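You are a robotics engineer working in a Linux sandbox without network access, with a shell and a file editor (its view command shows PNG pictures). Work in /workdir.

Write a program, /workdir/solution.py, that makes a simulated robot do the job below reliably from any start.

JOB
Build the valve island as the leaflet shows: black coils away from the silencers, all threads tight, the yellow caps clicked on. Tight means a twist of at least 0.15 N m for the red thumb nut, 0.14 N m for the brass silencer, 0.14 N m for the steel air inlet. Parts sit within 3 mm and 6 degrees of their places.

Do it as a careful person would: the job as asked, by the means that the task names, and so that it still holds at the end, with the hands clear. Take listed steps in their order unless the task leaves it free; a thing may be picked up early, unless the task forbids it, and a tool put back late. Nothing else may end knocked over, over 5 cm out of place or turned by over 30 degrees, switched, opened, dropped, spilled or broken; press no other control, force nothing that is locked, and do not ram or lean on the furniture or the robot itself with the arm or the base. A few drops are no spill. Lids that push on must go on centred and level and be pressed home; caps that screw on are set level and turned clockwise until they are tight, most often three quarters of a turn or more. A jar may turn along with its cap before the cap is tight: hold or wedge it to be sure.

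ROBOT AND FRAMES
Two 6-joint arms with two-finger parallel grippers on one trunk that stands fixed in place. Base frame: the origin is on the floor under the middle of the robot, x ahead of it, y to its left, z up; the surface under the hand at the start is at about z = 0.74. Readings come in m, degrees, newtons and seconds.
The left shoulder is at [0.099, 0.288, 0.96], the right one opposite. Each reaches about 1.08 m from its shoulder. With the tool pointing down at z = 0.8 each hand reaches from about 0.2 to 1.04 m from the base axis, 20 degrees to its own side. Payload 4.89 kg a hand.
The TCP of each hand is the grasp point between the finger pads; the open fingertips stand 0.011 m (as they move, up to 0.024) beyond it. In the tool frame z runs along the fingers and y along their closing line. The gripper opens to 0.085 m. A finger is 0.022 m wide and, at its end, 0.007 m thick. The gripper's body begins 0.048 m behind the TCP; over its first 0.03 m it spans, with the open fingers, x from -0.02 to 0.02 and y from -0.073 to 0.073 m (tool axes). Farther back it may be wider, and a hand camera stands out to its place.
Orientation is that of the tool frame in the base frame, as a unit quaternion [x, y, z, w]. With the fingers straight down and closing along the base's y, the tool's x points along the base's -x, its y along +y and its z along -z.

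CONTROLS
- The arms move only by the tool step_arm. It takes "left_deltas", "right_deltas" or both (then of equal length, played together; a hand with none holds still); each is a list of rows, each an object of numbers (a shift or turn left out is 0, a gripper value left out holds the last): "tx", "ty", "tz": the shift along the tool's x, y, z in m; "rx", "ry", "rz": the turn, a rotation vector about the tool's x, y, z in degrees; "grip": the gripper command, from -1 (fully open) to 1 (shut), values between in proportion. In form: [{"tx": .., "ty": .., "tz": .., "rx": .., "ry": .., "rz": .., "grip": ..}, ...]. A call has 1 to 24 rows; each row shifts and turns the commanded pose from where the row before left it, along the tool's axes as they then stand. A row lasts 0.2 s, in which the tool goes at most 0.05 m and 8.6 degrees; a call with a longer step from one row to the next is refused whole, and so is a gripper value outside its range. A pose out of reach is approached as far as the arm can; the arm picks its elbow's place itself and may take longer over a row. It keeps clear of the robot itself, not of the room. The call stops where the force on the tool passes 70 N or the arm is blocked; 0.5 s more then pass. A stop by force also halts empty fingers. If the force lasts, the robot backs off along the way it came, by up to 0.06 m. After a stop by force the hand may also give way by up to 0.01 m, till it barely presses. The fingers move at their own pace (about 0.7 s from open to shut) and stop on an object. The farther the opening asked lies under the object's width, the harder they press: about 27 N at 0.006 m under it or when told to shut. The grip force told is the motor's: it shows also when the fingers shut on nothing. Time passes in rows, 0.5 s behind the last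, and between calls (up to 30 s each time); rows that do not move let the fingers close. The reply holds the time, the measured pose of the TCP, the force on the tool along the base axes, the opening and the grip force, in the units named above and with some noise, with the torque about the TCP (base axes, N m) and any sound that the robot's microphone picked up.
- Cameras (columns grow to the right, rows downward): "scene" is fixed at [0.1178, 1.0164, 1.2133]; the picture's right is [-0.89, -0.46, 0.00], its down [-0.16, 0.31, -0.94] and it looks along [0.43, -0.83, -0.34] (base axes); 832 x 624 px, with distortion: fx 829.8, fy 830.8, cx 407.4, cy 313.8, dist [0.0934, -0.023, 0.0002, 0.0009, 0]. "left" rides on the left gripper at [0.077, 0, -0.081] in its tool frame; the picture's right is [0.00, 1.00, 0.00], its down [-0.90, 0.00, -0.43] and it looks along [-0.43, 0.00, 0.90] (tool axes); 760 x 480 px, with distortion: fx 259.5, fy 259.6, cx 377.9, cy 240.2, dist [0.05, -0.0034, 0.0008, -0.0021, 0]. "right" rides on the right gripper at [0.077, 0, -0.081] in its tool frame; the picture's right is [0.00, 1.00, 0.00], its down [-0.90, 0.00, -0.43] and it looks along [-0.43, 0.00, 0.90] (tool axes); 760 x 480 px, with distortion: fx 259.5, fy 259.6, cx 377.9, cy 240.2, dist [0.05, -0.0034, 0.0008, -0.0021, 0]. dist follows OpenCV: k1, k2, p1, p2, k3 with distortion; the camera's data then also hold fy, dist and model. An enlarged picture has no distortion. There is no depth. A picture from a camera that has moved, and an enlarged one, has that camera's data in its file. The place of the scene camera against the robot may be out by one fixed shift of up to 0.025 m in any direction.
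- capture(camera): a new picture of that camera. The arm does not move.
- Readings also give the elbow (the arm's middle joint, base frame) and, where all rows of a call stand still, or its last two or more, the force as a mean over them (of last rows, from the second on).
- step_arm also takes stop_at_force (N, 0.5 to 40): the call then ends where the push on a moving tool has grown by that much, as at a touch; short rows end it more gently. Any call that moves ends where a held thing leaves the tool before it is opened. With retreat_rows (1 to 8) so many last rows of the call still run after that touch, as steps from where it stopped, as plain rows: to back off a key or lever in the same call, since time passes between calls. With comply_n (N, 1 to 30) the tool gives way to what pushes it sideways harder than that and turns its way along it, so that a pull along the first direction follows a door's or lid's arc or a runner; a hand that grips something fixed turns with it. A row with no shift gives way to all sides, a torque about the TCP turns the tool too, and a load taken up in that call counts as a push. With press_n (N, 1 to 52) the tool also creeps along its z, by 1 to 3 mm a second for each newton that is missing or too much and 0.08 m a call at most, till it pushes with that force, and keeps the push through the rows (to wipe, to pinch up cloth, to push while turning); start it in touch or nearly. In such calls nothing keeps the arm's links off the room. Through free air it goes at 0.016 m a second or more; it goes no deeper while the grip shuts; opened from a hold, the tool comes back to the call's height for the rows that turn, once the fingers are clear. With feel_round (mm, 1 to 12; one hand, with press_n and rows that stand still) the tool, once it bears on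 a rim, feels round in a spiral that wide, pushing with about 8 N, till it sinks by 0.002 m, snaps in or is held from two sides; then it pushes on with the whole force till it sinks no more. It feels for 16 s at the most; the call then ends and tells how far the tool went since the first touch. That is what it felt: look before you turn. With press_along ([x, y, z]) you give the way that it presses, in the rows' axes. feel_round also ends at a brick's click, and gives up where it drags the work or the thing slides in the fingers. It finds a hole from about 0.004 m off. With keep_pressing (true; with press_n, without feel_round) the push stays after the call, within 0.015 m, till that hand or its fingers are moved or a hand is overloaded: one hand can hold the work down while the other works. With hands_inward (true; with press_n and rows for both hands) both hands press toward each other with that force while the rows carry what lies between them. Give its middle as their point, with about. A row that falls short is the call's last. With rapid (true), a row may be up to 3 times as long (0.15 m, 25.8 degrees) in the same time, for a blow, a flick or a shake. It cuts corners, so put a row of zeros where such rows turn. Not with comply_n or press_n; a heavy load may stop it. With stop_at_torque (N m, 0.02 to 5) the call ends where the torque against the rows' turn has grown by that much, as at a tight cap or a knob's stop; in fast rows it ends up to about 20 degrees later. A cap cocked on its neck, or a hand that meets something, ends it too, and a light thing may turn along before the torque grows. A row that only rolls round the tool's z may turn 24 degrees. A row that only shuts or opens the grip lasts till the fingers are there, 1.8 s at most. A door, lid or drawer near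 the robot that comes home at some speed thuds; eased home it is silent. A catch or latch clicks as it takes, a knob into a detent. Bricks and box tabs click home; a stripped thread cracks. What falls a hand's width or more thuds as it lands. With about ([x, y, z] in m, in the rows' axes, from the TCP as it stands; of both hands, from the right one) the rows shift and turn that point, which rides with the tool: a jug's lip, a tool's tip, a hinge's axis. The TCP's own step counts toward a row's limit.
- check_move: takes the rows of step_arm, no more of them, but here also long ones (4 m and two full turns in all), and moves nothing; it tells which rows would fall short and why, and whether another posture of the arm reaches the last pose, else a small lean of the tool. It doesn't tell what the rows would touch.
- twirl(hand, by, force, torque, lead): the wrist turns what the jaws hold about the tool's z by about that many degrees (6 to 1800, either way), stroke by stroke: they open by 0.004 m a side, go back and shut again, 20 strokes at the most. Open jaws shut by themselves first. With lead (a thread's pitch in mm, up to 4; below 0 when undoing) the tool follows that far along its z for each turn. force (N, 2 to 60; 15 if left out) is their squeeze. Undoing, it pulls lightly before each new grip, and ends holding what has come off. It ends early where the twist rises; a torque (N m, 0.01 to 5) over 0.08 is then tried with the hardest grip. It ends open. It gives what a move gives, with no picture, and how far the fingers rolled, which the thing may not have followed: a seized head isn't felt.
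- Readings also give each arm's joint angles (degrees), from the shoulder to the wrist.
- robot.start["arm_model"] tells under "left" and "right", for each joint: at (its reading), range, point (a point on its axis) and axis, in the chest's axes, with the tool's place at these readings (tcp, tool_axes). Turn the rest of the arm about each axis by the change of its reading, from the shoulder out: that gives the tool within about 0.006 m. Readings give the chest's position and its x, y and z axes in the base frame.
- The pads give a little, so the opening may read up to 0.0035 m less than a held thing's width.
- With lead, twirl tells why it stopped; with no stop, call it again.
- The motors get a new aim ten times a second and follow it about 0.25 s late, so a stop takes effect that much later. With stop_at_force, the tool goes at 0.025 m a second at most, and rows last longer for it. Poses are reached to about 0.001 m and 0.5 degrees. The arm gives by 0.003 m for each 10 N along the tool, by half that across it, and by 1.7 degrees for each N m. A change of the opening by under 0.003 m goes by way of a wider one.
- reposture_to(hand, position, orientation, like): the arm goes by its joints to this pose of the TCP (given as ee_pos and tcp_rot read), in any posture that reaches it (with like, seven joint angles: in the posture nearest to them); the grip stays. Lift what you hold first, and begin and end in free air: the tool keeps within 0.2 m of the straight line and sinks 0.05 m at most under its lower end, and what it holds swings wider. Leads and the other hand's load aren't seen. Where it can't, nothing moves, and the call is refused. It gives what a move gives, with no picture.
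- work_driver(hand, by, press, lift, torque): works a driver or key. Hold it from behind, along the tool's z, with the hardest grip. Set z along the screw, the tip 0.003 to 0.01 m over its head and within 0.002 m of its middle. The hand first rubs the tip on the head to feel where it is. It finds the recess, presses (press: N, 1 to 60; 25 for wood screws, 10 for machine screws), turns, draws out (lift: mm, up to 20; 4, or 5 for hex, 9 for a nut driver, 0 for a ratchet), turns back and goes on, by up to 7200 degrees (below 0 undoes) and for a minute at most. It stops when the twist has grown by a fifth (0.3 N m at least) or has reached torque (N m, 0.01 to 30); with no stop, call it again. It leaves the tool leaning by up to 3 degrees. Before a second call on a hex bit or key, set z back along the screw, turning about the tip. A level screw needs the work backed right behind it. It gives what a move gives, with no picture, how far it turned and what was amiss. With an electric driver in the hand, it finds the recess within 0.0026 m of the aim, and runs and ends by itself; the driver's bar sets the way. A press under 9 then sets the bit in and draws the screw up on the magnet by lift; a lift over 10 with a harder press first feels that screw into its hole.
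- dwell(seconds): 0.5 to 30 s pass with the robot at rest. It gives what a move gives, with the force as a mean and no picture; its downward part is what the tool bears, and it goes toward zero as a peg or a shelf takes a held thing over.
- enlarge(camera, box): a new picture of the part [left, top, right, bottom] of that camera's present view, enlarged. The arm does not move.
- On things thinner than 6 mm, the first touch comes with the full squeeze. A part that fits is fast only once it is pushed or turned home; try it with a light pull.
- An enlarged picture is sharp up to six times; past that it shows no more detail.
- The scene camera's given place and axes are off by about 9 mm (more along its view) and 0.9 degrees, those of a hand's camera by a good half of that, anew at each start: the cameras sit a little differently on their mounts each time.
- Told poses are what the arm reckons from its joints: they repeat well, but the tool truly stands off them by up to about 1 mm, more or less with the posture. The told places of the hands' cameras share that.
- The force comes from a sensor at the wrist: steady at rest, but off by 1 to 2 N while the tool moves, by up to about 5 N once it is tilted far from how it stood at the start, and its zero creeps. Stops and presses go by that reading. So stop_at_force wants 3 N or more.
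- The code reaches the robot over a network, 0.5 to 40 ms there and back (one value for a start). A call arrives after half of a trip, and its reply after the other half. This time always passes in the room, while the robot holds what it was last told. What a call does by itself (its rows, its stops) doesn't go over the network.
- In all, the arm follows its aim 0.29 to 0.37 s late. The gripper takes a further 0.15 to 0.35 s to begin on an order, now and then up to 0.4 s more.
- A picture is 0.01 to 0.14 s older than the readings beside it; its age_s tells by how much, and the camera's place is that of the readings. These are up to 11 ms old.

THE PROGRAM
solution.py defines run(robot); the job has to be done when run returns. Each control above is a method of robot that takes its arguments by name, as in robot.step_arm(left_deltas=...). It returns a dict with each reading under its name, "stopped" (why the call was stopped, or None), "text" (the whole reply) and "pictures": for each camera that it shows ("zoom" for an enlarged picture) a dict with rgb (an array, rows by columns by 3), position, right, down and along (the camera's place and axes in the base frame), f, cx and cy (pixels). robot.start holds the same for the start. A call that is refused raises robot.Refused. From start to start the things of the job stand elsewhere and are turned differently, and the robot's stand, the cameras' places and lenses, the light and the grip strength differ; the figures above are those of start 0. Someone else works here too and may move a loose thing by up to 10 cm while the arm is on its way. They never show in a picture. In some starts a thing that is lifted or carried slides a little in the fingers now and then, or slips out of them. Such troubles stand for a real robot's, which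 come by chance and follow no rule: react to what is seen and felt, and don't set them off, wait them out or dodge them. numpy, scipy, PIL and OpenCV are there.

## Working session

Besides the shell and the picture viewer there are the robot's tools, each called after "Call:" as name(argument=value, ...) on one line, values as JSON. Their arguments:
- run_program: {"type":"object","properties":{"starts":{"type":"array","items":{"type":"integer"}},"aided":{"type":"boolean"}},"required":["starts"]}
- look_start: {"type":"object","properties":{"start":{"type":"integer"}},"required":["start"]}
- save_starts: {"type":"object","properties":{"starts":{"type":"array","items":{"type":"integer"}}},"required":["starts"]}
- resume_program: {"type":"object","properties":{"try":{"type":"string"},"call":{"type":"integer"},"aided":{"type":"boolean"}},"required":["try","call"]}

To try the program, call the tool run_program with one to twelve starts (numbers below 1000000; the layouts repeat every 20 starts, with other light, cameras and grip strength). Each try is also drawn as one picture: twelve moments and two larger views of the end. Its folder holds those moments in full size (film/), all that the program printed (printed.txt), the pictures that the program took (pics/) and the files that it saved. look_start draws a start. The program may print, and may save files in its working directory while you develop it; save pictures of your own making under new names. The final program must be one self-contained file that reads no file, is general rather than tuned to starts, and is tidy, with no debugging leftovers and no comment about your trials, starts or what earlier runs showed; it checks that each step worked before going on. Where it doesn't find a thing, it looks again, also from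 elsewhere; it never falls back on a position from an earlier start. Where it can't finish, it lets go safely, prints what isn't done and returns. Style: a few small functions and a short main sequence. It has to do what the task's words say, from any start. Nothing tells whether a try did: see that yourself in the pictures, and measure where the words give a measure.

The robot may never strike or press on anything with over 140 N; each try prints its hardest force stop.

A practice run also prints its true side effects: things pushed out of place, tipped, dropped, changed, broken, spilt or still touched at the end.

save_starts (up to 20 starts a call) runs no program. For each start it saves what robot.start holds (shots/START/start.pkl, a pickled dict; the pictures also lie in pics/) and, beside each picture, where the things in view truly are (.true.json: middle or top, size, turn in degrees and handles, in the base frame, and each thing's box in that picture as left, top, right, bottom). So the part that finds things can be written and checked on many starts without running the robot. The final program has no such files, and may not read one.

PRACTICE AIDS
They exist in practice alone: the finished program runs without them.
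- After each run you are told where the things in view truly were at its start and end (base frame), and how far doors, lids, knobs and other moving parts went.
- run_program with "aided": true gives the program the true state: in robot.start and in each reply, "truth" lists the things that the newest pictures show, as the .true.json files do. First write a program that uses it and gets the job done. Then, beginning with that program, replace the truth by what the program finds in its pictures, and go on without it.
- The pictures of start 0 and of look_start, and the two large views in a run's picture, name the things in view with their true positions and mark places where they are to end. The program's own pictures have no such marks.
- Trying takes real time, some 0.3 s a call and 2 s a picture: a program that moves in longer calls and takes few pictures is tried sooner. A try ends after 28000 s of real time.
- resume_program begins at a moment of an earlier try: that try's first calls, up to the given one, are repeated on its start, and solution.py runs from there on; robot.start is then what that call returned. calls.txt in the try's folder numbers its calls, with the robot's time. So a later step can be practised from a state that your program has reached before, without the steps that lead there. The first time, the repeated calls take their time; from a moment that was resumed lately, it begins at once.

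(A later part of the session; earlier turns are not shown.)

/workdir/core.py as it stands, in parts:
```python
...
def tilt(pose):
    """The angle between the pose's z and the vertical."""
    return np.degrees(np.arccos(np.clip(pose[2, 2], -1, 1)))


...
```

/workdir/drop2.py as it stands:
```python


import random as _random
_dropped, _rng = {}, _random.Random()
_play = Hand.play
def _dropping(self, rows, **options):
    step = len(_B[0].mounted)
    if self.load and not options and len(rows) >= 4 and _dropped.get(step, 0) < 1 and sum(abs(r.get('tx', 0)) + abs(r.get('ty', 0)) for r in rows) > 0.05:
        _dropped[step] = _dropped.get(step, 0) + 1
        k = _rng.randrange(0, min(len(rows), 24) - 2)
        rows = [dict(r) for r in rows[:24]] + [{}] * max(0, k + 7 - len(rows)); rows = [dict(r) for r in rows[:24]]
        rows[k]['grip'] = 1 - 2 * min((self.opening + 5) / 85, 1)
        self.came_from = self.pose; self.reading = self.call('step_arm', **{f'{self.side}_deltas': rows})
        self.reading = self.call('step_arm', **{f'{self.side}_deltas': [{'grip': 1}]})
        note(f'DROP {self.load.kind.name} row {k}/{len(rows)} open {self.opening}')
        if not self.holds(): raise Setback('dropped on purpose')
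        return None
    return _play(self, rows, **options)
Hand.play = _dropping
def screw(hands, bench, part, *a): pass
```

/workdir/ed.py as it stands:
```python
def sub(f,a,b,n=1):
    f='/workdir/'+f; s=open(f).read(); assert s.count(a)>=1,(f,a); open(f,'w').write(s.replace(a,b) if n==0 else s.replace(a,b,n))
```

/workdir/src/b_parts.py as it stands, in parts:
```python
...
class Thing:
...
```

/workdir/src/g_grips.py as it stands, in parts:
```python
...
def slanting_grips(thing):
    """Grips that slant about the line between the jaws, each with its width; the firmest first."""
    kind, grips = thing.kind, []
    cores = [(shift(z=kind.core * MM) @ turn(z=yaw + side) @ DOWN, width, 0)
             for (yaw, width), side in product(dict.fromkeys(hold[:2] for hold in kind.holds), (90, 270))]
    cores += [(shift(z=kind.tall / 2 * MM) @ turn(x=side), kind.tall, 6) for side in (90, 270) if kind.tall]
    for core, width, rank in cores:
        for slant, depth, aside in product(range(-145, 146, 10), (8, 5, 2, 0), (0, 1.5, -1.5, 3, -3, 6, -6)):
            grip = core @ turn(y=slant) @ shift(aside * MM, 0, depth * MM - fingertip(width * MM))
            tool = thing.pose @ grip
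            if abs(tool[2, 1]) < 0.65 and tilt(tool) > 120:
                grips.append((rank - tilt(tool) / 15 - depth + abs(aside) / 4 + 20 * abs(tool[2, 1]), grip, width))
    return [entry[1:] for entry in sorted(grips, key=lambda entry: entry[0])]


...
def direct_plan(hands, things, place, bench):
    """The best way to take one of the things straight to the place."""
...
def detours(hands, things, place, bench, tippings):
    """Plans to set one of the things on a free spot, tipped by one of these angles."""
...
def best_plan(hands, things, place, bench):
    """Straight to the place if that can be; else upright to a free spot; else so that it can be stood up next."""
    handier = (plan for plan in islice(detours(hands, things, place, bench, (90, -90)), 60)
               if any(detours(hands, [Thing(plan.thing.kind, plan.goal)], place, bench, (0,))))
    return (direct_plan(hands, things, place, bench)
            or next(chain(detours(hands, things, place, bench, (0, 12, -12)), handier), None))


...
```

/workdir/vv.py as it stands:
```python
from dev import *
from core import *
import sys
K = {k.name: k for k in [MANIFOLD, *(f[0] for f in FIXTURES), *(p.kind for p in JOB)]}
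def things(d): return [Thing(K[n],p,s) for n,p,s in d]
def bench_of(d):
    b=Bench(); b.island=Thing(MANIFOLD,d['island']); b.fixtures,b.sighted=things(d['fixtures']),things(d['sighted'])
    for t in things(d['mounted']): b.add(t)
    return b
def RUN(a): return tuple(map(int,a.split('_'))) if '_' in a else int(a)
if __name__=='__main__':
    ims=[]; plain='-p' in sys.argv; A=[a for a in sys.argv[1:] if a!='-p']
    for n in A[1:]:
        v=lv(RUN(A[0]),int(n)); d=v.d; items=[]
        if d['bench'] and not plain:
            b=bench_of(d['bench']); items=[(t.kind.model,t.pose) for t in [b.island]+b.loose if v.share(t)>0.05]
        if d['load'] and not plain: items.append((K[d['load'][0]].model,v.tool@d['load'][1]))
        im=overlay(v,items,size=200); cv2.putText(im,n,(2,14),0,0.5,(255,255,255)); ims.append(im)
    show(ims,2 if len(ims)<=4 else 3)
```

```bash
cd /workdir && cat src/h_steps.py; cat hook.py
```

```text
# ---------------------------------------------------------------- finding and taking a part

def around(point, half, below=0.02, above=0.02):
    """The corners of a box round the point."""
    return point + np.array(list(product((-half, half), (-half, half), (-below, above))))


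def inspect(hand, bench, spot, half, yaw=0.0):
    """Finds afresh what lies round the spot, from two pictures a little apart, and gives it."""
    heights = bench.heights()
    hand.jaws(WIDE_OPEN)
    wishes = [facing(spot + UP * (height + half / 2), yaw + turned)
              for height, turned in product((0.07, 0.11, 0.15), (0, 45, -45, 90, -90, 180))]
    for stand in map(hand.drawn_in, sorted(wishes, key=lambda wish: apart(wish, hand.drawn_in(wish)) // 0.04)):
        stands = [stand @ shift(y=np.copysign(0.07, (hand.base - stand[:3, 3]) @ stand[:3, 1])), stand]
        if all(hand.reaches(stand) and heights.clear(carry(stand, hand.cloud), 15, 0.02) for stand in stands):
            views = []
            for stand in stands:
                hand.travel(stand, heights)
                views.append(hand.look(around(spot, half)))
            return bench.update(views[::-1])
    raise Setback("no clear view")


def make_way(hands, hand):
    """Parks all hands but this one."""
    for other in hands:
        if other is not hand:
            park(other)


def candidates(hands, bench, kind):
    """The loose parts of this kind that are to be dealt with first. If one is missing, the table is searched anew."""
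    if bench.misses(kind):
        make_way(hands, None)
        views = [view for hand in hands for view in overview(hand, 0.04 * (-1) ** bench.setbacks)]
        bench.update(views)
        if bench.misses(kind, 0.5):
            bench.comb(kind, views)
    things, island = [thing for thing in bench.loose if thing.kind is kind], Heights([bench.island])
    if not things:
        raise Setback(f"no {kind.name} is to be seen")
    return [thing for thing in things if thing.score == PRESUMED or island.under(thing.cloud).max() > TABLE] or things


def choose(hands, bench, part):
    """A plan for a part of this kind that has just been seen from near."""
    kind, place = part.kind, bench.island.pose @ part.pose
    for _ in range(5):
        things = candidates(hands, bench, kind)
        plan = best_plan(hands, things, place, bench)
        sought = plan.thing if plan else things[bench.setbacks % len(things)]
        spot = sought.middle
        hand = plan.hand if plan else min(hands, key=lambda hand: norm(hand.base - spot))
        yaw = heading((plan.thing.pose @ plan.grip)[:, 1]) - 90 if plan else 90 * bench.setbacks
        make_way(hands, hand)
        things = [seen for seen in inspect(hand, bench, spot, kind.model.radius + 0.035, yaw) if seen.kind is kind]
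        near = [thing for thing in things if norm((thing.middle - spot)[:2]) < 0.03]
        if near:
            plan = direct_plan([hand], near, place, bench) or best_plan(hands, near, place, bench)
            if not plan:
                hand.failed_grips.clear()
                raise Setback(f"no grip on the {kind.name} leaves room for the hand")
            make_way(hands, plan.hand)
            return plan
        bench.sighted = [thing for thing in bench.sighted if thing is not sought]
        if not things:
            inspect(hand, bench, spot, kind.model.radius + 0.13, yaw)
    raise Setback(f"the {kind.name} is not where it seemed to be")


def take(plan, bench):
    """Grips the thing, checks its width between the jaws, and lifts it."""
    hand, thing = plan.hand, plan.thing
    tool = thing.pose @ plan.grip
    hand.jaws(plan.opening)
    hand.failed_grips.append(tool)
    hand.travel(backed(tool, 0.04), bench.heights())
    if hand.move(tool, 0.003, settle=1, stop_at_force=6) and apart(hand.pose, tool) > GIVE + MM:
        raise Setback(f"the fingers met something at the {thing.kind.name}")
    hand.jaws(0)
    if not -4 < hand.opening - plan.width < 2.5:
        hand.jaws(plan.opening)
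        raise Setback(f"the jaws missed the {thing.kind.name}")
    bench.sighted.remove(thing)
    hand.load = Thing(thing.kind, frame((inv(hand.pose) @ tool)[:3, 3] * (1, 0, 1)) @ inv(plan.grip))
    if hand.move(backed(tool, 0.04), 0.005, stop_at_force=20):
        hand.jaws(plan.opening)
        raise Setback(f"the {thing.kind.name} does not come free")
    hand.failed_grips.clear()


def let_go(hand, spare):
    """Opens the jaws by so many millimetres and draws them back."""
    hand.jaws(hand.opening + spare)
    hand.move(backed(hand.pose, 0.05), 0.015)


def set_down(hand, bench, goal):
    """Feels the load down onto the table and leaves it there."""
    kind, tool = hand.load.kind, goal @ inv(hand.load.pose)
    hand.travel(backed(tool, 0.03), bench.heights())
    hand.move(backed(tool, -0.003), 0.002, stop_at_force=4)
    bench.sighted.append(Thing(kind, goal, PRESUMED))
    let_go(hand, leeway(tool))


def back_off(hand, bench):
    """Gets the hand into free air, and notes where a lost load has gone."""
    if hand.load and not hand.holds():
        way = (hand.pose - hand.came_from)[:3, 3]       # a loss is felt only when the fingers have shut
        fallen = Thing(hand.load.kind, frame(-unit(way) * min(norm(way), 0.16)) @ hand.pose @ hand.load.pose)
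        bench.sighted.append(Thing(fallen.kind, bench.floor().settled(fallen.kind.model, fallen.pose), PRESUMED))
        hand.load = None
    if hand.pose[2, 3] < 0.9:
        hand.move(hand.drawn_in(backed(hand.pose, 0.05)), 0.015)


def put_away(hand, bench):
    """Sets down what the hand still holds."""
    if hand.load:
        kind, grip, rest = hand.load.kind, inv(hand.load.pose), frame(axes=(hand.pose @ hand.load.pose)[:3, :3])
        for goal in free_spots(hand, kind, grip, hand.opening, rest, bench.heights(), hand.pose[1, 3]):
            return set_down(hand, bench, goal)


def recover(hands, bench):
    """After a setback: frees and empties the hands, and makes sure of where the island stands."""
    for hand in hands:
        back_off(hand, bench)
    if bench.fixtures:
        hand = min(hands, key=lambda hand: (not hand.load, apart(hand.pose, bench.island.pose)))
        make_way(hands, hand)
        found = find_island(hand, bench.island)
        if found.score > 0.45:
            bench.island = found
        put_away(hand, bench)


# ---------------------------------------------------------------- mounting a part

def refit_load(hand, view):
    """Finds how the load sits in the jaws. Of the poses that fit, one that has not slid or tipped is likelier."""
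    kind, axes, fits = hand.load.kind, view.tool[:3, :3], []
    pads = shift(z=fingertip(hand.told("opening")) - 0.005)
    for down, tipped in product(np.arange(0, 0.011, 0.002), range(-15, 16, 3 if kind is BAR else 15)):
        pose = view.tool @ shift(z=down) @ pads @ turn(y=tipped) @ inv(pads) @ hand.load.pose
        fit = fitted(Thing(kind, pose), [view], IN_HAND, 0.004, axes, 0.35)
        aside = (fit.middle - carry(view.tool, hand.load.middle)) @ axes[:, 0] / MM
        doubt = 0.02 * min(aside ** 2, 9) + 0.05 * bool(down or tipped) + down + abs(tipped) / 1000
        fits.append((fit.score - doubt, fit))
    load = max(fits, key=lambda entry: entry[0])[1]
    if load.score < 0.25:
        raise Setback(f"the {kind.name} sits badly in the jaws")
    hand.load = Thing(kind, inv(view.tool) @ load.pose, load.score)
    return load


def aim(hand, bench, place):
    """Sees the load and the island in one picture; gives the tool pose that brings the load to its place."""
    kind, goal = hand.load.kind, bench.island.pose @ place
    view = hand.look(np.vstack([carry(hand.pose, hand.load.cloud), carry(goal, kind.model.points),
                                around(goal[:3, 3], 0.05, 0.01, 0)]))
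    load = refit_load(hand, view)
    screens = Thing(kind, inv(bench.island.pose) @ load.pose).solids
    bench.refit_island(view, screens)
    if kind is CAP:
        valve = next(part for part in bench.mounted if part.contains(place[:3, 3] - 0.01 * UP))
        place = bench.refit_part(valve, view, FLAT, screens).pose @ shift(0, COIL_PIN * MM, 0.03)
    goal = bench.island.pose @ place
    if not kind.repeat:
        goal[:3, :3] = (swing(load.pose[:3, 2], UP) @ load.pose)[:3, :3]
    tool = goal @ inv(hand.load.pose)
    if tilt(tool) < 165 or not bench.floor().clear(carry(tool, hand_cloud(hand.opening)), 0, -0.002):
        raise Setback(f"the {kind.name} has slid too far in the jaws")
    return tool


def lower(hand, tool):
    """Feels the load down its pins; tells whether it got home, or to the start of its thread."""
    kind = hand.load.kind
    hand.home_in(shift(z=kind.entry * MM + 0.002) @ tool)
    hand.move(shift(z=-0.004) @ tool, 0.0015, stop_at_force=8)
    if kind is CAP and not hand.heard("snap") and (hand.pose - tool)[2, 3] < 0.005:
        hand.move(shift(z=-0.008) @ tool, 0.001, stop_at_force=25)
    short = (hand.pose - tool)[2, 3] / MM - kind.thread
    return hand.heard("snap") or -3 < short < min(3.5, (kind.entry - kind.thread) / 2)


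def insert(hand, bench, place):
    """Brings the load over its place on the island and sets it on; where it catches, aims anew."""
    kind = hand.load.kind
    tool = bench.island.pose @ place @ inv(hand.load.pose)
    for aside in (0, 0, 0.001, -0.001):
        hand.travel(hand.drawn_in(backed(tool, kind.entry * MM + 0.02)), bench.heights())
        tool = aim(hand, bench, place) @ shift(aside)
        if lower(hand, tool):
            return let_go(hand, 6)
        hand.go(shift(z=kind.entry * MM + 0.01) @ tool)
    raise Setback(f"the {kind.name} does not go on")


def examine(hand, bench, part, freedom, lifts):
    """The part as a new picture shows it, at one of these heights above its place."""
    place = bench.island.pose @ part.pose
    view = hand.look(np.vstack([carry(place, part.kind.model.points), around(place[:3, 3], 0.06, 0.01, 0)]))
    bench.refit_island(view, part.solids)
    return best(bench.refit_part(part, view, freedom, lift=lift) for lift in lifts)


def confirm(hand, bench, part):
    """Adds the part to the island if it is seen on its pins, from here or from a little higher up and aside."""
    for _ in range(2):
        seen = examine(hand, bench, part, FLAT, [part.kind.thread * MM])
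        if seen.score > PLAIN and norm((seen.middle - part.middle)[:2]) < 0.002:
            return bench.add(part if part.kind.thread else seen)
        hand.go(hand.drawn_in(shift(z=0.03) @ hand.pose @ turn(z=-np.copysign(45, hand.wrist(hand.pose)[1]))), settle=2)
    bench.sighted.append(Thing(part.kind, bench.island.pose @ part.pose, PRESUMED))
    raise Setback(f"the {part.kind.name} does not sit in its place")


def mount(hands, bench, part):
    """Brings a part to its pins, by way of a free spot if it needs a new grip."""
    for _ in range(4):
        plan = choose(hands, bench, part)
        take(plan, bench)
        if plan.final:
            insert(plan.hand, bench, inv(bench.island.pose) @ plan.goal)
            return confirm(plan.hand, bench, part)
        set_down(plan.hand, bench, plan.goal)
    raise Setback(f"the {part.kind.name} does not stand up")


def height_of(hand, bench, part):
    """How far a part on its thread stands above its place."""
    seen = examine(hand, bench, part, ON_A_PIN, np.arange(-2, part.kind.thread + 2, 1.5) * MM)
    if seen.score < PLAIN:
        raise Setback(f"the {part.kind.name} is not to be seen on its thread")
    return (seen.pose - part.pose)[2, 3]


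def screw(hands, bench, part, gap=-np.inf):
    """Turns a part down its thread till it is tight, or till only the gap is left under it."""
    kind, tight = part.kind, False
    hand, grip = grip_on(hands, kind, bench.island.pose @ part.pose)
    make_way(hands, hand)
    hand.jaws(36)
    hand.travel(backed(bench.island.pose @ part.pose @ grip, 0.04), bench.heights())
    for _ in range(8):
        height = height_of(hand, bench, part)
        if tight and height < 0.002 or height < gap + 0.0003:
            return let_go(hand, 0)
        if hand.move(shift(z=height) @ bench.island.pose @ part.pose @ grip, 0.003, stop_at_force=6):
            raise Setback(f"the fingers met something at the {kind.name}")
        tight = hand.twirl(min((height - gap) / MM / kind.pitch * 360, 720), kind.pitch)
    raise Setback(f"the {kind.name} does not come tight")


def clamp(hands, bench, nuts):
    """Tightens the nuts by turns, so that the bar stays level."""
    for nut in nuts[::-1] * 2:
        screw(hands, bench, nut)


# ---------------------------------------------------------------- the job

def steps():
    """What there is to do, in order: the words for it, the function and its details."""
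    yield "look the table over", survey
    nuts = [part for part in JOB if part.kind is NUT]
    for number, part in enumerate(JOB, 1):
        name = f"part {number} ({part.kind.name})"
        yield f"put on {name}", mount, part
        if part.kind is NUT:
            yield f"run down {name}", screw, part, 0.4 * MM
        elif part.kind.thread:
            yield f"tighten {name}", screw, part
        if part is nuts[-1]:
            yield "tighten the thumb nuts", clamp, nuts


def persist(hands, bench, step, *details):
    """Does the step, and does it anew after a setback; tells whether it got done."""
    for attempt in range(10):
        try:
            if attempt:
                recover(hands, bench)
            step(hands, bench, *details)
            return True
        except (Setback, ValueError, cv2.error) as setback:         # a fit can fail on a picture that shows too little
            print(f"Setback: {setback}.")
            bench.setbacks += 1
    return False


def withdraw(hands, bench):
    """Leaves the hands empty and clear of the work."""
    for hand in hands:
        back_off(hand, bench)
        put_away(hand, bench)
        park(hand)


def run(robot):
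    hands, bench, pending = [Hand(robot, "left"), Hand(robot, "right")], Bench(), list(steps())
    while pending and persist(hands, bench, *pending[0][1:]):
        pending.pop(0)
    persist(hands, bench, withdraw)
    for words, *_ in pending:
        print(f"Not done: {words}.")


import pickle as _pk, time as _time
np.set_printoptions(precision=2, suppress=True, linewidth=170)
_print = print
_log = [None]
def note(*a):
    if not _log[0]: _log[0] = open('notes.txt', 'w')
    _print(*a, file=_log[0], flush=True)
def print(*a, **k):
    _print(*a, **k); note('!!', *a)
    import sys, traceback
    if sys.exc_info()[0] not in (None, Setback): _print(traceback.format_exc())
_look, _n = Hand.look, [0]
def _saving(self, *a, **k):
    v = _look(self, *a, **k); v.n = _n[0]; _n[0] += 1
    _pk.dump(dict(jpg=cv2.imencode('.jpg', v.rgb.clip(0,255).round().astype(np.uint8), [1, 98, cv2.IMWRITE_JPEG_SAMPLING_FACTOR, cv2.IMWRITE_JPEG_SAMPLING_FACTOR_444])[1], clear=cv2.imencode('.png', v.clear)[1], pose=v.pose, focal=v.focal, centre=v.centre, tool=v.tool, side=self.side, mount=self.mount, opening=self.told('opening'), clock=self.reading['clock'],
        load=self.load and (self.load.kind.name, self.load.pose), bench=_B and _B[0].island and _dump_bench(_B[0])), open(f'v{v.n:03d}.pkl', 'wb'))
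    return v
Hand.look = _saving
_B = []
_binit = Bench.__init__
def _bi(self): _binit(self); _B[:] = [self]
Bench.__init__ = _bi
def _dump_bench(b):
    d = lambda ts: [(t.kind.name, t.pose, t.score) for t in ts if t]
    return dict(fixtures=d(b.fixtures), island=b.island.pose, sighted=d(b.sighted), mounted=d(b.mounted))
class Counting:
    def __init__(s, robot, n=0): s._r, s.n, s.start, s.Refused, s.clock = robot, n, robot.start, robot.Refused, 0; s.log = open('log.txt', 'w')
    def __getattr__(s, name):
        def call(**k):
            s.n += 1; r = getattr(s._r, name)(**k)
            side = k.get('hand') or ('left' if 'left_deltas' in k else 'right')
            if name != 'enlarge':
                rows = k.get(side + '_deltas', []); s.clock = r['clock']
                o = {a: b for a, b in k.items() if 'deltas' not in a and a != 'hand'}
                rest = ' '.join(l for l in r['text'].splitlines() if not l.startswith(('left', 'right', 'clock', 'chest', 'stops so far')))[:330]
                s.log.write(f"{s.n} {r['clock']:.1f} {side[0]} {name} n={len(rows)} {o or ''} pos {np.array(r[side + '_ee_pos']) * 1e3} F {r[side + '_ft_force']} M {r[side + '_moment']} open {r[side + '_opening'] * 1e3:.1f} | {rest}\n")
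                if name == 'twirl' or 'heard' in rest and 'snap' not in rest: note('   ', s.n, name, round(k.get('by', 0)), r[side + '_ee_pos'][2], rest.replace('fingers rolled', '').replace('the twist at the wrist rose to the torque asked for', 'TIGHT')[:110])
            else: s.log.write(f'{s.n} picture v{_n[0]:03d}\n')
            s.log.flush()
            return r
        return call
def checkpoint(hands, bench, text=''):
    n = hands[0].robot.n
    _pk.dump(dict(n=n, bench=_dump_bench(bench), hands=[{k: (v and (v.kind.name, v.pose) if k == 'load' else {a: b for a, b in v.items() if a != 'pictures'} if k == 'reading' else {a: b for a, b in v.items() if a != 'rgb'} if k == 'lens' else v) for k, v in vars(h).items() if k != 'robot'} for h in hands]), open(f'cp{n}.pkl', 'wb'))
    note(f'== cp{n} t={hands[0].robot.clock:.0f} cpu={_time.process_time():.0f} v{_n[0]} {text}')
def _wrap(name):
    def deco(g):
        f = globals()[name]; globals()[name] = lambda *a, **k: g(f, *a, **k)
    return deco
@_wrap('run')
def _(f, robot):
    f(Counting(robot)); note('END')
@_wrap('mount')
def _(f, hands, bench, part):
    checkpoint(hands, bench, f'step {len(bench.mounted)} {part.kind.name}'); return f(hands, bench, part)
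@_wrap('screw')
def _(f, hands, bench, part, *a):
    checkpoint(hands, bench, f'screw {part.kind.name} {part.pose[0, 3]}'); return f(hands, bench, part, *a)
@_wrap('take')
def _(f, plan, bench):
    t = plan.thing
    note(f'take {plan.hand.side} v{_n[0] - 1} {t.middle * 1e3} t{tilt(t.pose):.0f} s{t.score:.2f} w{plan.width}/{plan.opening} slant {180 - tilt(plan.grip):.0f} {"" if plan.final else "STAGE"}')
    return f(plan, bench)
@_wrap('aim')
def _(f, hand, bench, place):
    l0, i0 = hand.load, bench.island; r = f(hand, bench, place); l1, i1 = hand.load, bench.island
    note(f'aim v{_n[0] - 1} load {l1.score:.2f} {(l1.middle - l0.middle) * 1e3} pitch {np.degrees(l1.pose[0, 2] - l0.pose[0, 2]):.1f} island {i1.score:.2f} {(carry(i1.pose, place[:3, 3]) - carry(i0.pose, place[:3, 3]))[:2] * 1e3} {heading(i1.pose[:, 0]) - heading(i0.pose[:, 0]):.2f}')
    return r
@_wrap('lower')
def _(f, hand, tool):
    r = f(hand, tool); note('left', (hand.pose - tool)[:3, 3] * 1e3, hand.heard('snap'), '' if r else 'CAUGHT'); return r
@_wrap('examine')
def _(f, hand, bench, part, freedom, lifts):
    seen = f(hand, bench, part, freedom, lifts)
    note('confirm' if freedom is FLAT else 'height', round(bench.island.score, 2), round(seen.score, 2), (seen.middle - part.middle) * 1e3); return seen
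@_wrap('find_island')
def _(f, hand, island):
    found = f(hand, island)
    note('refind' if _B[0].fixtures else 'find', round(found.score, 2), (found.middle - island.middle) * 1e3, round(heading(found.pose[:, 0]) - heading(island.pose[:, 0]), 2)); return found
```

```bash
cd /workdir; cat t15.py; cat cpl.py
```

```text
from cpl import *
import time
ims=[]
for a in sys.argv[1:]:
    r,n=a.split(':'); n=int(n); vs=[lv(RUN(r),k) for k in (n,n-1)]; b=bench_of(vs[0].d['bench'])
    b.sighted=[t for t in b.sighted if not any(p.contains(carry(inv(b.island.pose),t.middle),0) for p in b.mounted)]
    import glob; c=max(int(f.split('cp')[-1][:-4]) for f in glob.glob(rd(RUN(r))+'/cp*.pkl')); hands,_=cp(RUN(r),c)
    t0=time.time(); new=b.update(vs); t1=time.time(); part=JOB[len(b.mounted)]; print(a,f'{t1-t0:.1f}s',end=' '); o=''
    for t in new:
        o+=f'\n    {t.kind.name} {(t.middle*1e3).round()} t{tilt(t.pose):.0f} {t.score:.2f}'
        if t.kind is part.kind:
            t1=time.time(); p=best_plan(hands,[t],b.island.pose@part.pose,b)
            o+=(' NO PLAN' if not p else f' {p.hand.side} w{p.width}/{p.opening} tool {180-tilt(t.pose@p.grip):.0f} {"direct" if p.final else "stage"}')+f' {time.time()-t1:.1f}s'
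    print(o); im=overlay(vs[0],[(t.kind.model,t.pose) for t in new],size=300); cv2.putText(im,a,(2,24),0,0.9,(255,255,255),2); ims.append(cv2.resize(im,None,fx=.55,fy=.55,interpolation=cv2.INTER_AREA))
show(ims,4)
from vv import *
def cp(run,n):
    d=pickle.load(open(f'{rd(run)}/cp{n}.pkl','rb')); hands=[]
    for h in d['hands']:
        hand=Hand.__new__(Hand); hand.failed_grips=[]; vars(hand).update(h); hand.load=h['load'] and Thing(K[h['load'][0]],h['load'][1]); hands.append(hand)
    return hands,bench_of(d['bench'])
def listing(ts): print(' | '.join(f'{t.kind.name} {(t.middle * 1e3).round(1)} t{tilt(t.pose):.0f} {t.score:.2f}' for t in ts))
```

```bash
cd /workdir && cat > /tmp/e.py <<'E'
from ed import sub
sub('src/g_grips.py', 'product(range(-145, 146, 10), (8, 5, 2, 0)', 'product(range(-175, 176, 10), (8, 5, 2, 0)')
sub('src/g_grips.py', '''    """Straight to the place if that can be; else upright to a free spot; else so that it can be stood up next."""
    handier = (plan for plan in islice(detours(hands, things, place, bench, (90, -90)), 60)
               if any(detours(hands, [Thing(plan.thing.kind, plan.goal)], place, bench, (0,))))
    return (direct_plan(hands, things, place, bench)
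            or next(chain(detours(hands, things, place, bench, (0, 12, -12)), handier), None))
''', '''    """Straight to the place if that can be; else to a free spot: upright, ready to be stood up, or on its head."""
    upright = detours(hands, things, place, bench, (0, 12, -12))
    handier = (plan for plan in islice(detours(hands, things, place, bench, (90, -90)), 60)
               if any(detours(hands, [Thing(plan.thing.kind, plan.goal)], place, bench, (0,))))
    freed = detours(hands, [thing for thing in things if tilt(thing.pose) > 150], place, bench, (180,))
    return direct_plan(hands, things, place, bench) or next(chain(upright, handier, freed), None)
''')
E
python /tmp/e.py && ./build.sh hook.py drop2.py && python t15.py 26_1:182
```

```text
26_1:182 0.3s 
    thumb nut [564. 160. 774.] t179 0.92 NO PLAN 20.2s
```

View /workdir/view/t.png

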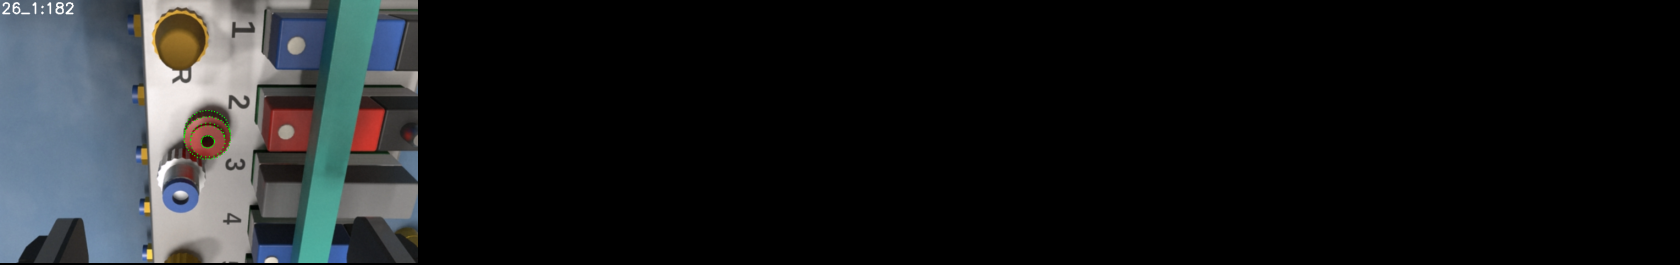

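```bash
cd /workdir && cat vv.py | head -40; python vv.py 26_1 181 182
```

```text
from dev import *
from core import *
import sys
K = {k.name: k for k in [MANIFOLD, *(f[0] for f in FIXTURES), *(p.kind for p in JOB)]}
def things(d): return [Thing(K[n],p,s) for n,p,s in d]
def bench_of(d):
    b=Bench(); b.island=Thing(MANIFOLD,d['island']); b.fixtures,b.sighted=things(d['fixtures']),things(d['sighted'])
    for t in things(d['mounted']): b.add(t)
    return b
def RUN(a): return tuple(map(int,a.split('_'))) if '_' in a else int(a)
if __name__=='__main__':
    ims=[]; plain='-p' in sys.argv; A=[a for a in sys.argv[1:] if a!='-p']
    for n in A[1:]:
        v=lv(RUN(A[0]),int(n)); d=v.d; items=[]
        if d['bench'] and not plain:
            b=bench_of(d['bench']); items=[(t.kind.model,t.pose) for t in [b.island]+b.loose if v.share(t)>0.05]
        if d['load'] and not plain: items.append((K[d['load'][0]].model,v.tool@d['load'][1]))
        im=overlay(v,items,size=200); cv2.putText(im,n,(2,14),0,0.5,(255,255,255)); ims.append(im)
    show(ims,2 if len(ims)<=4 else 3)
```

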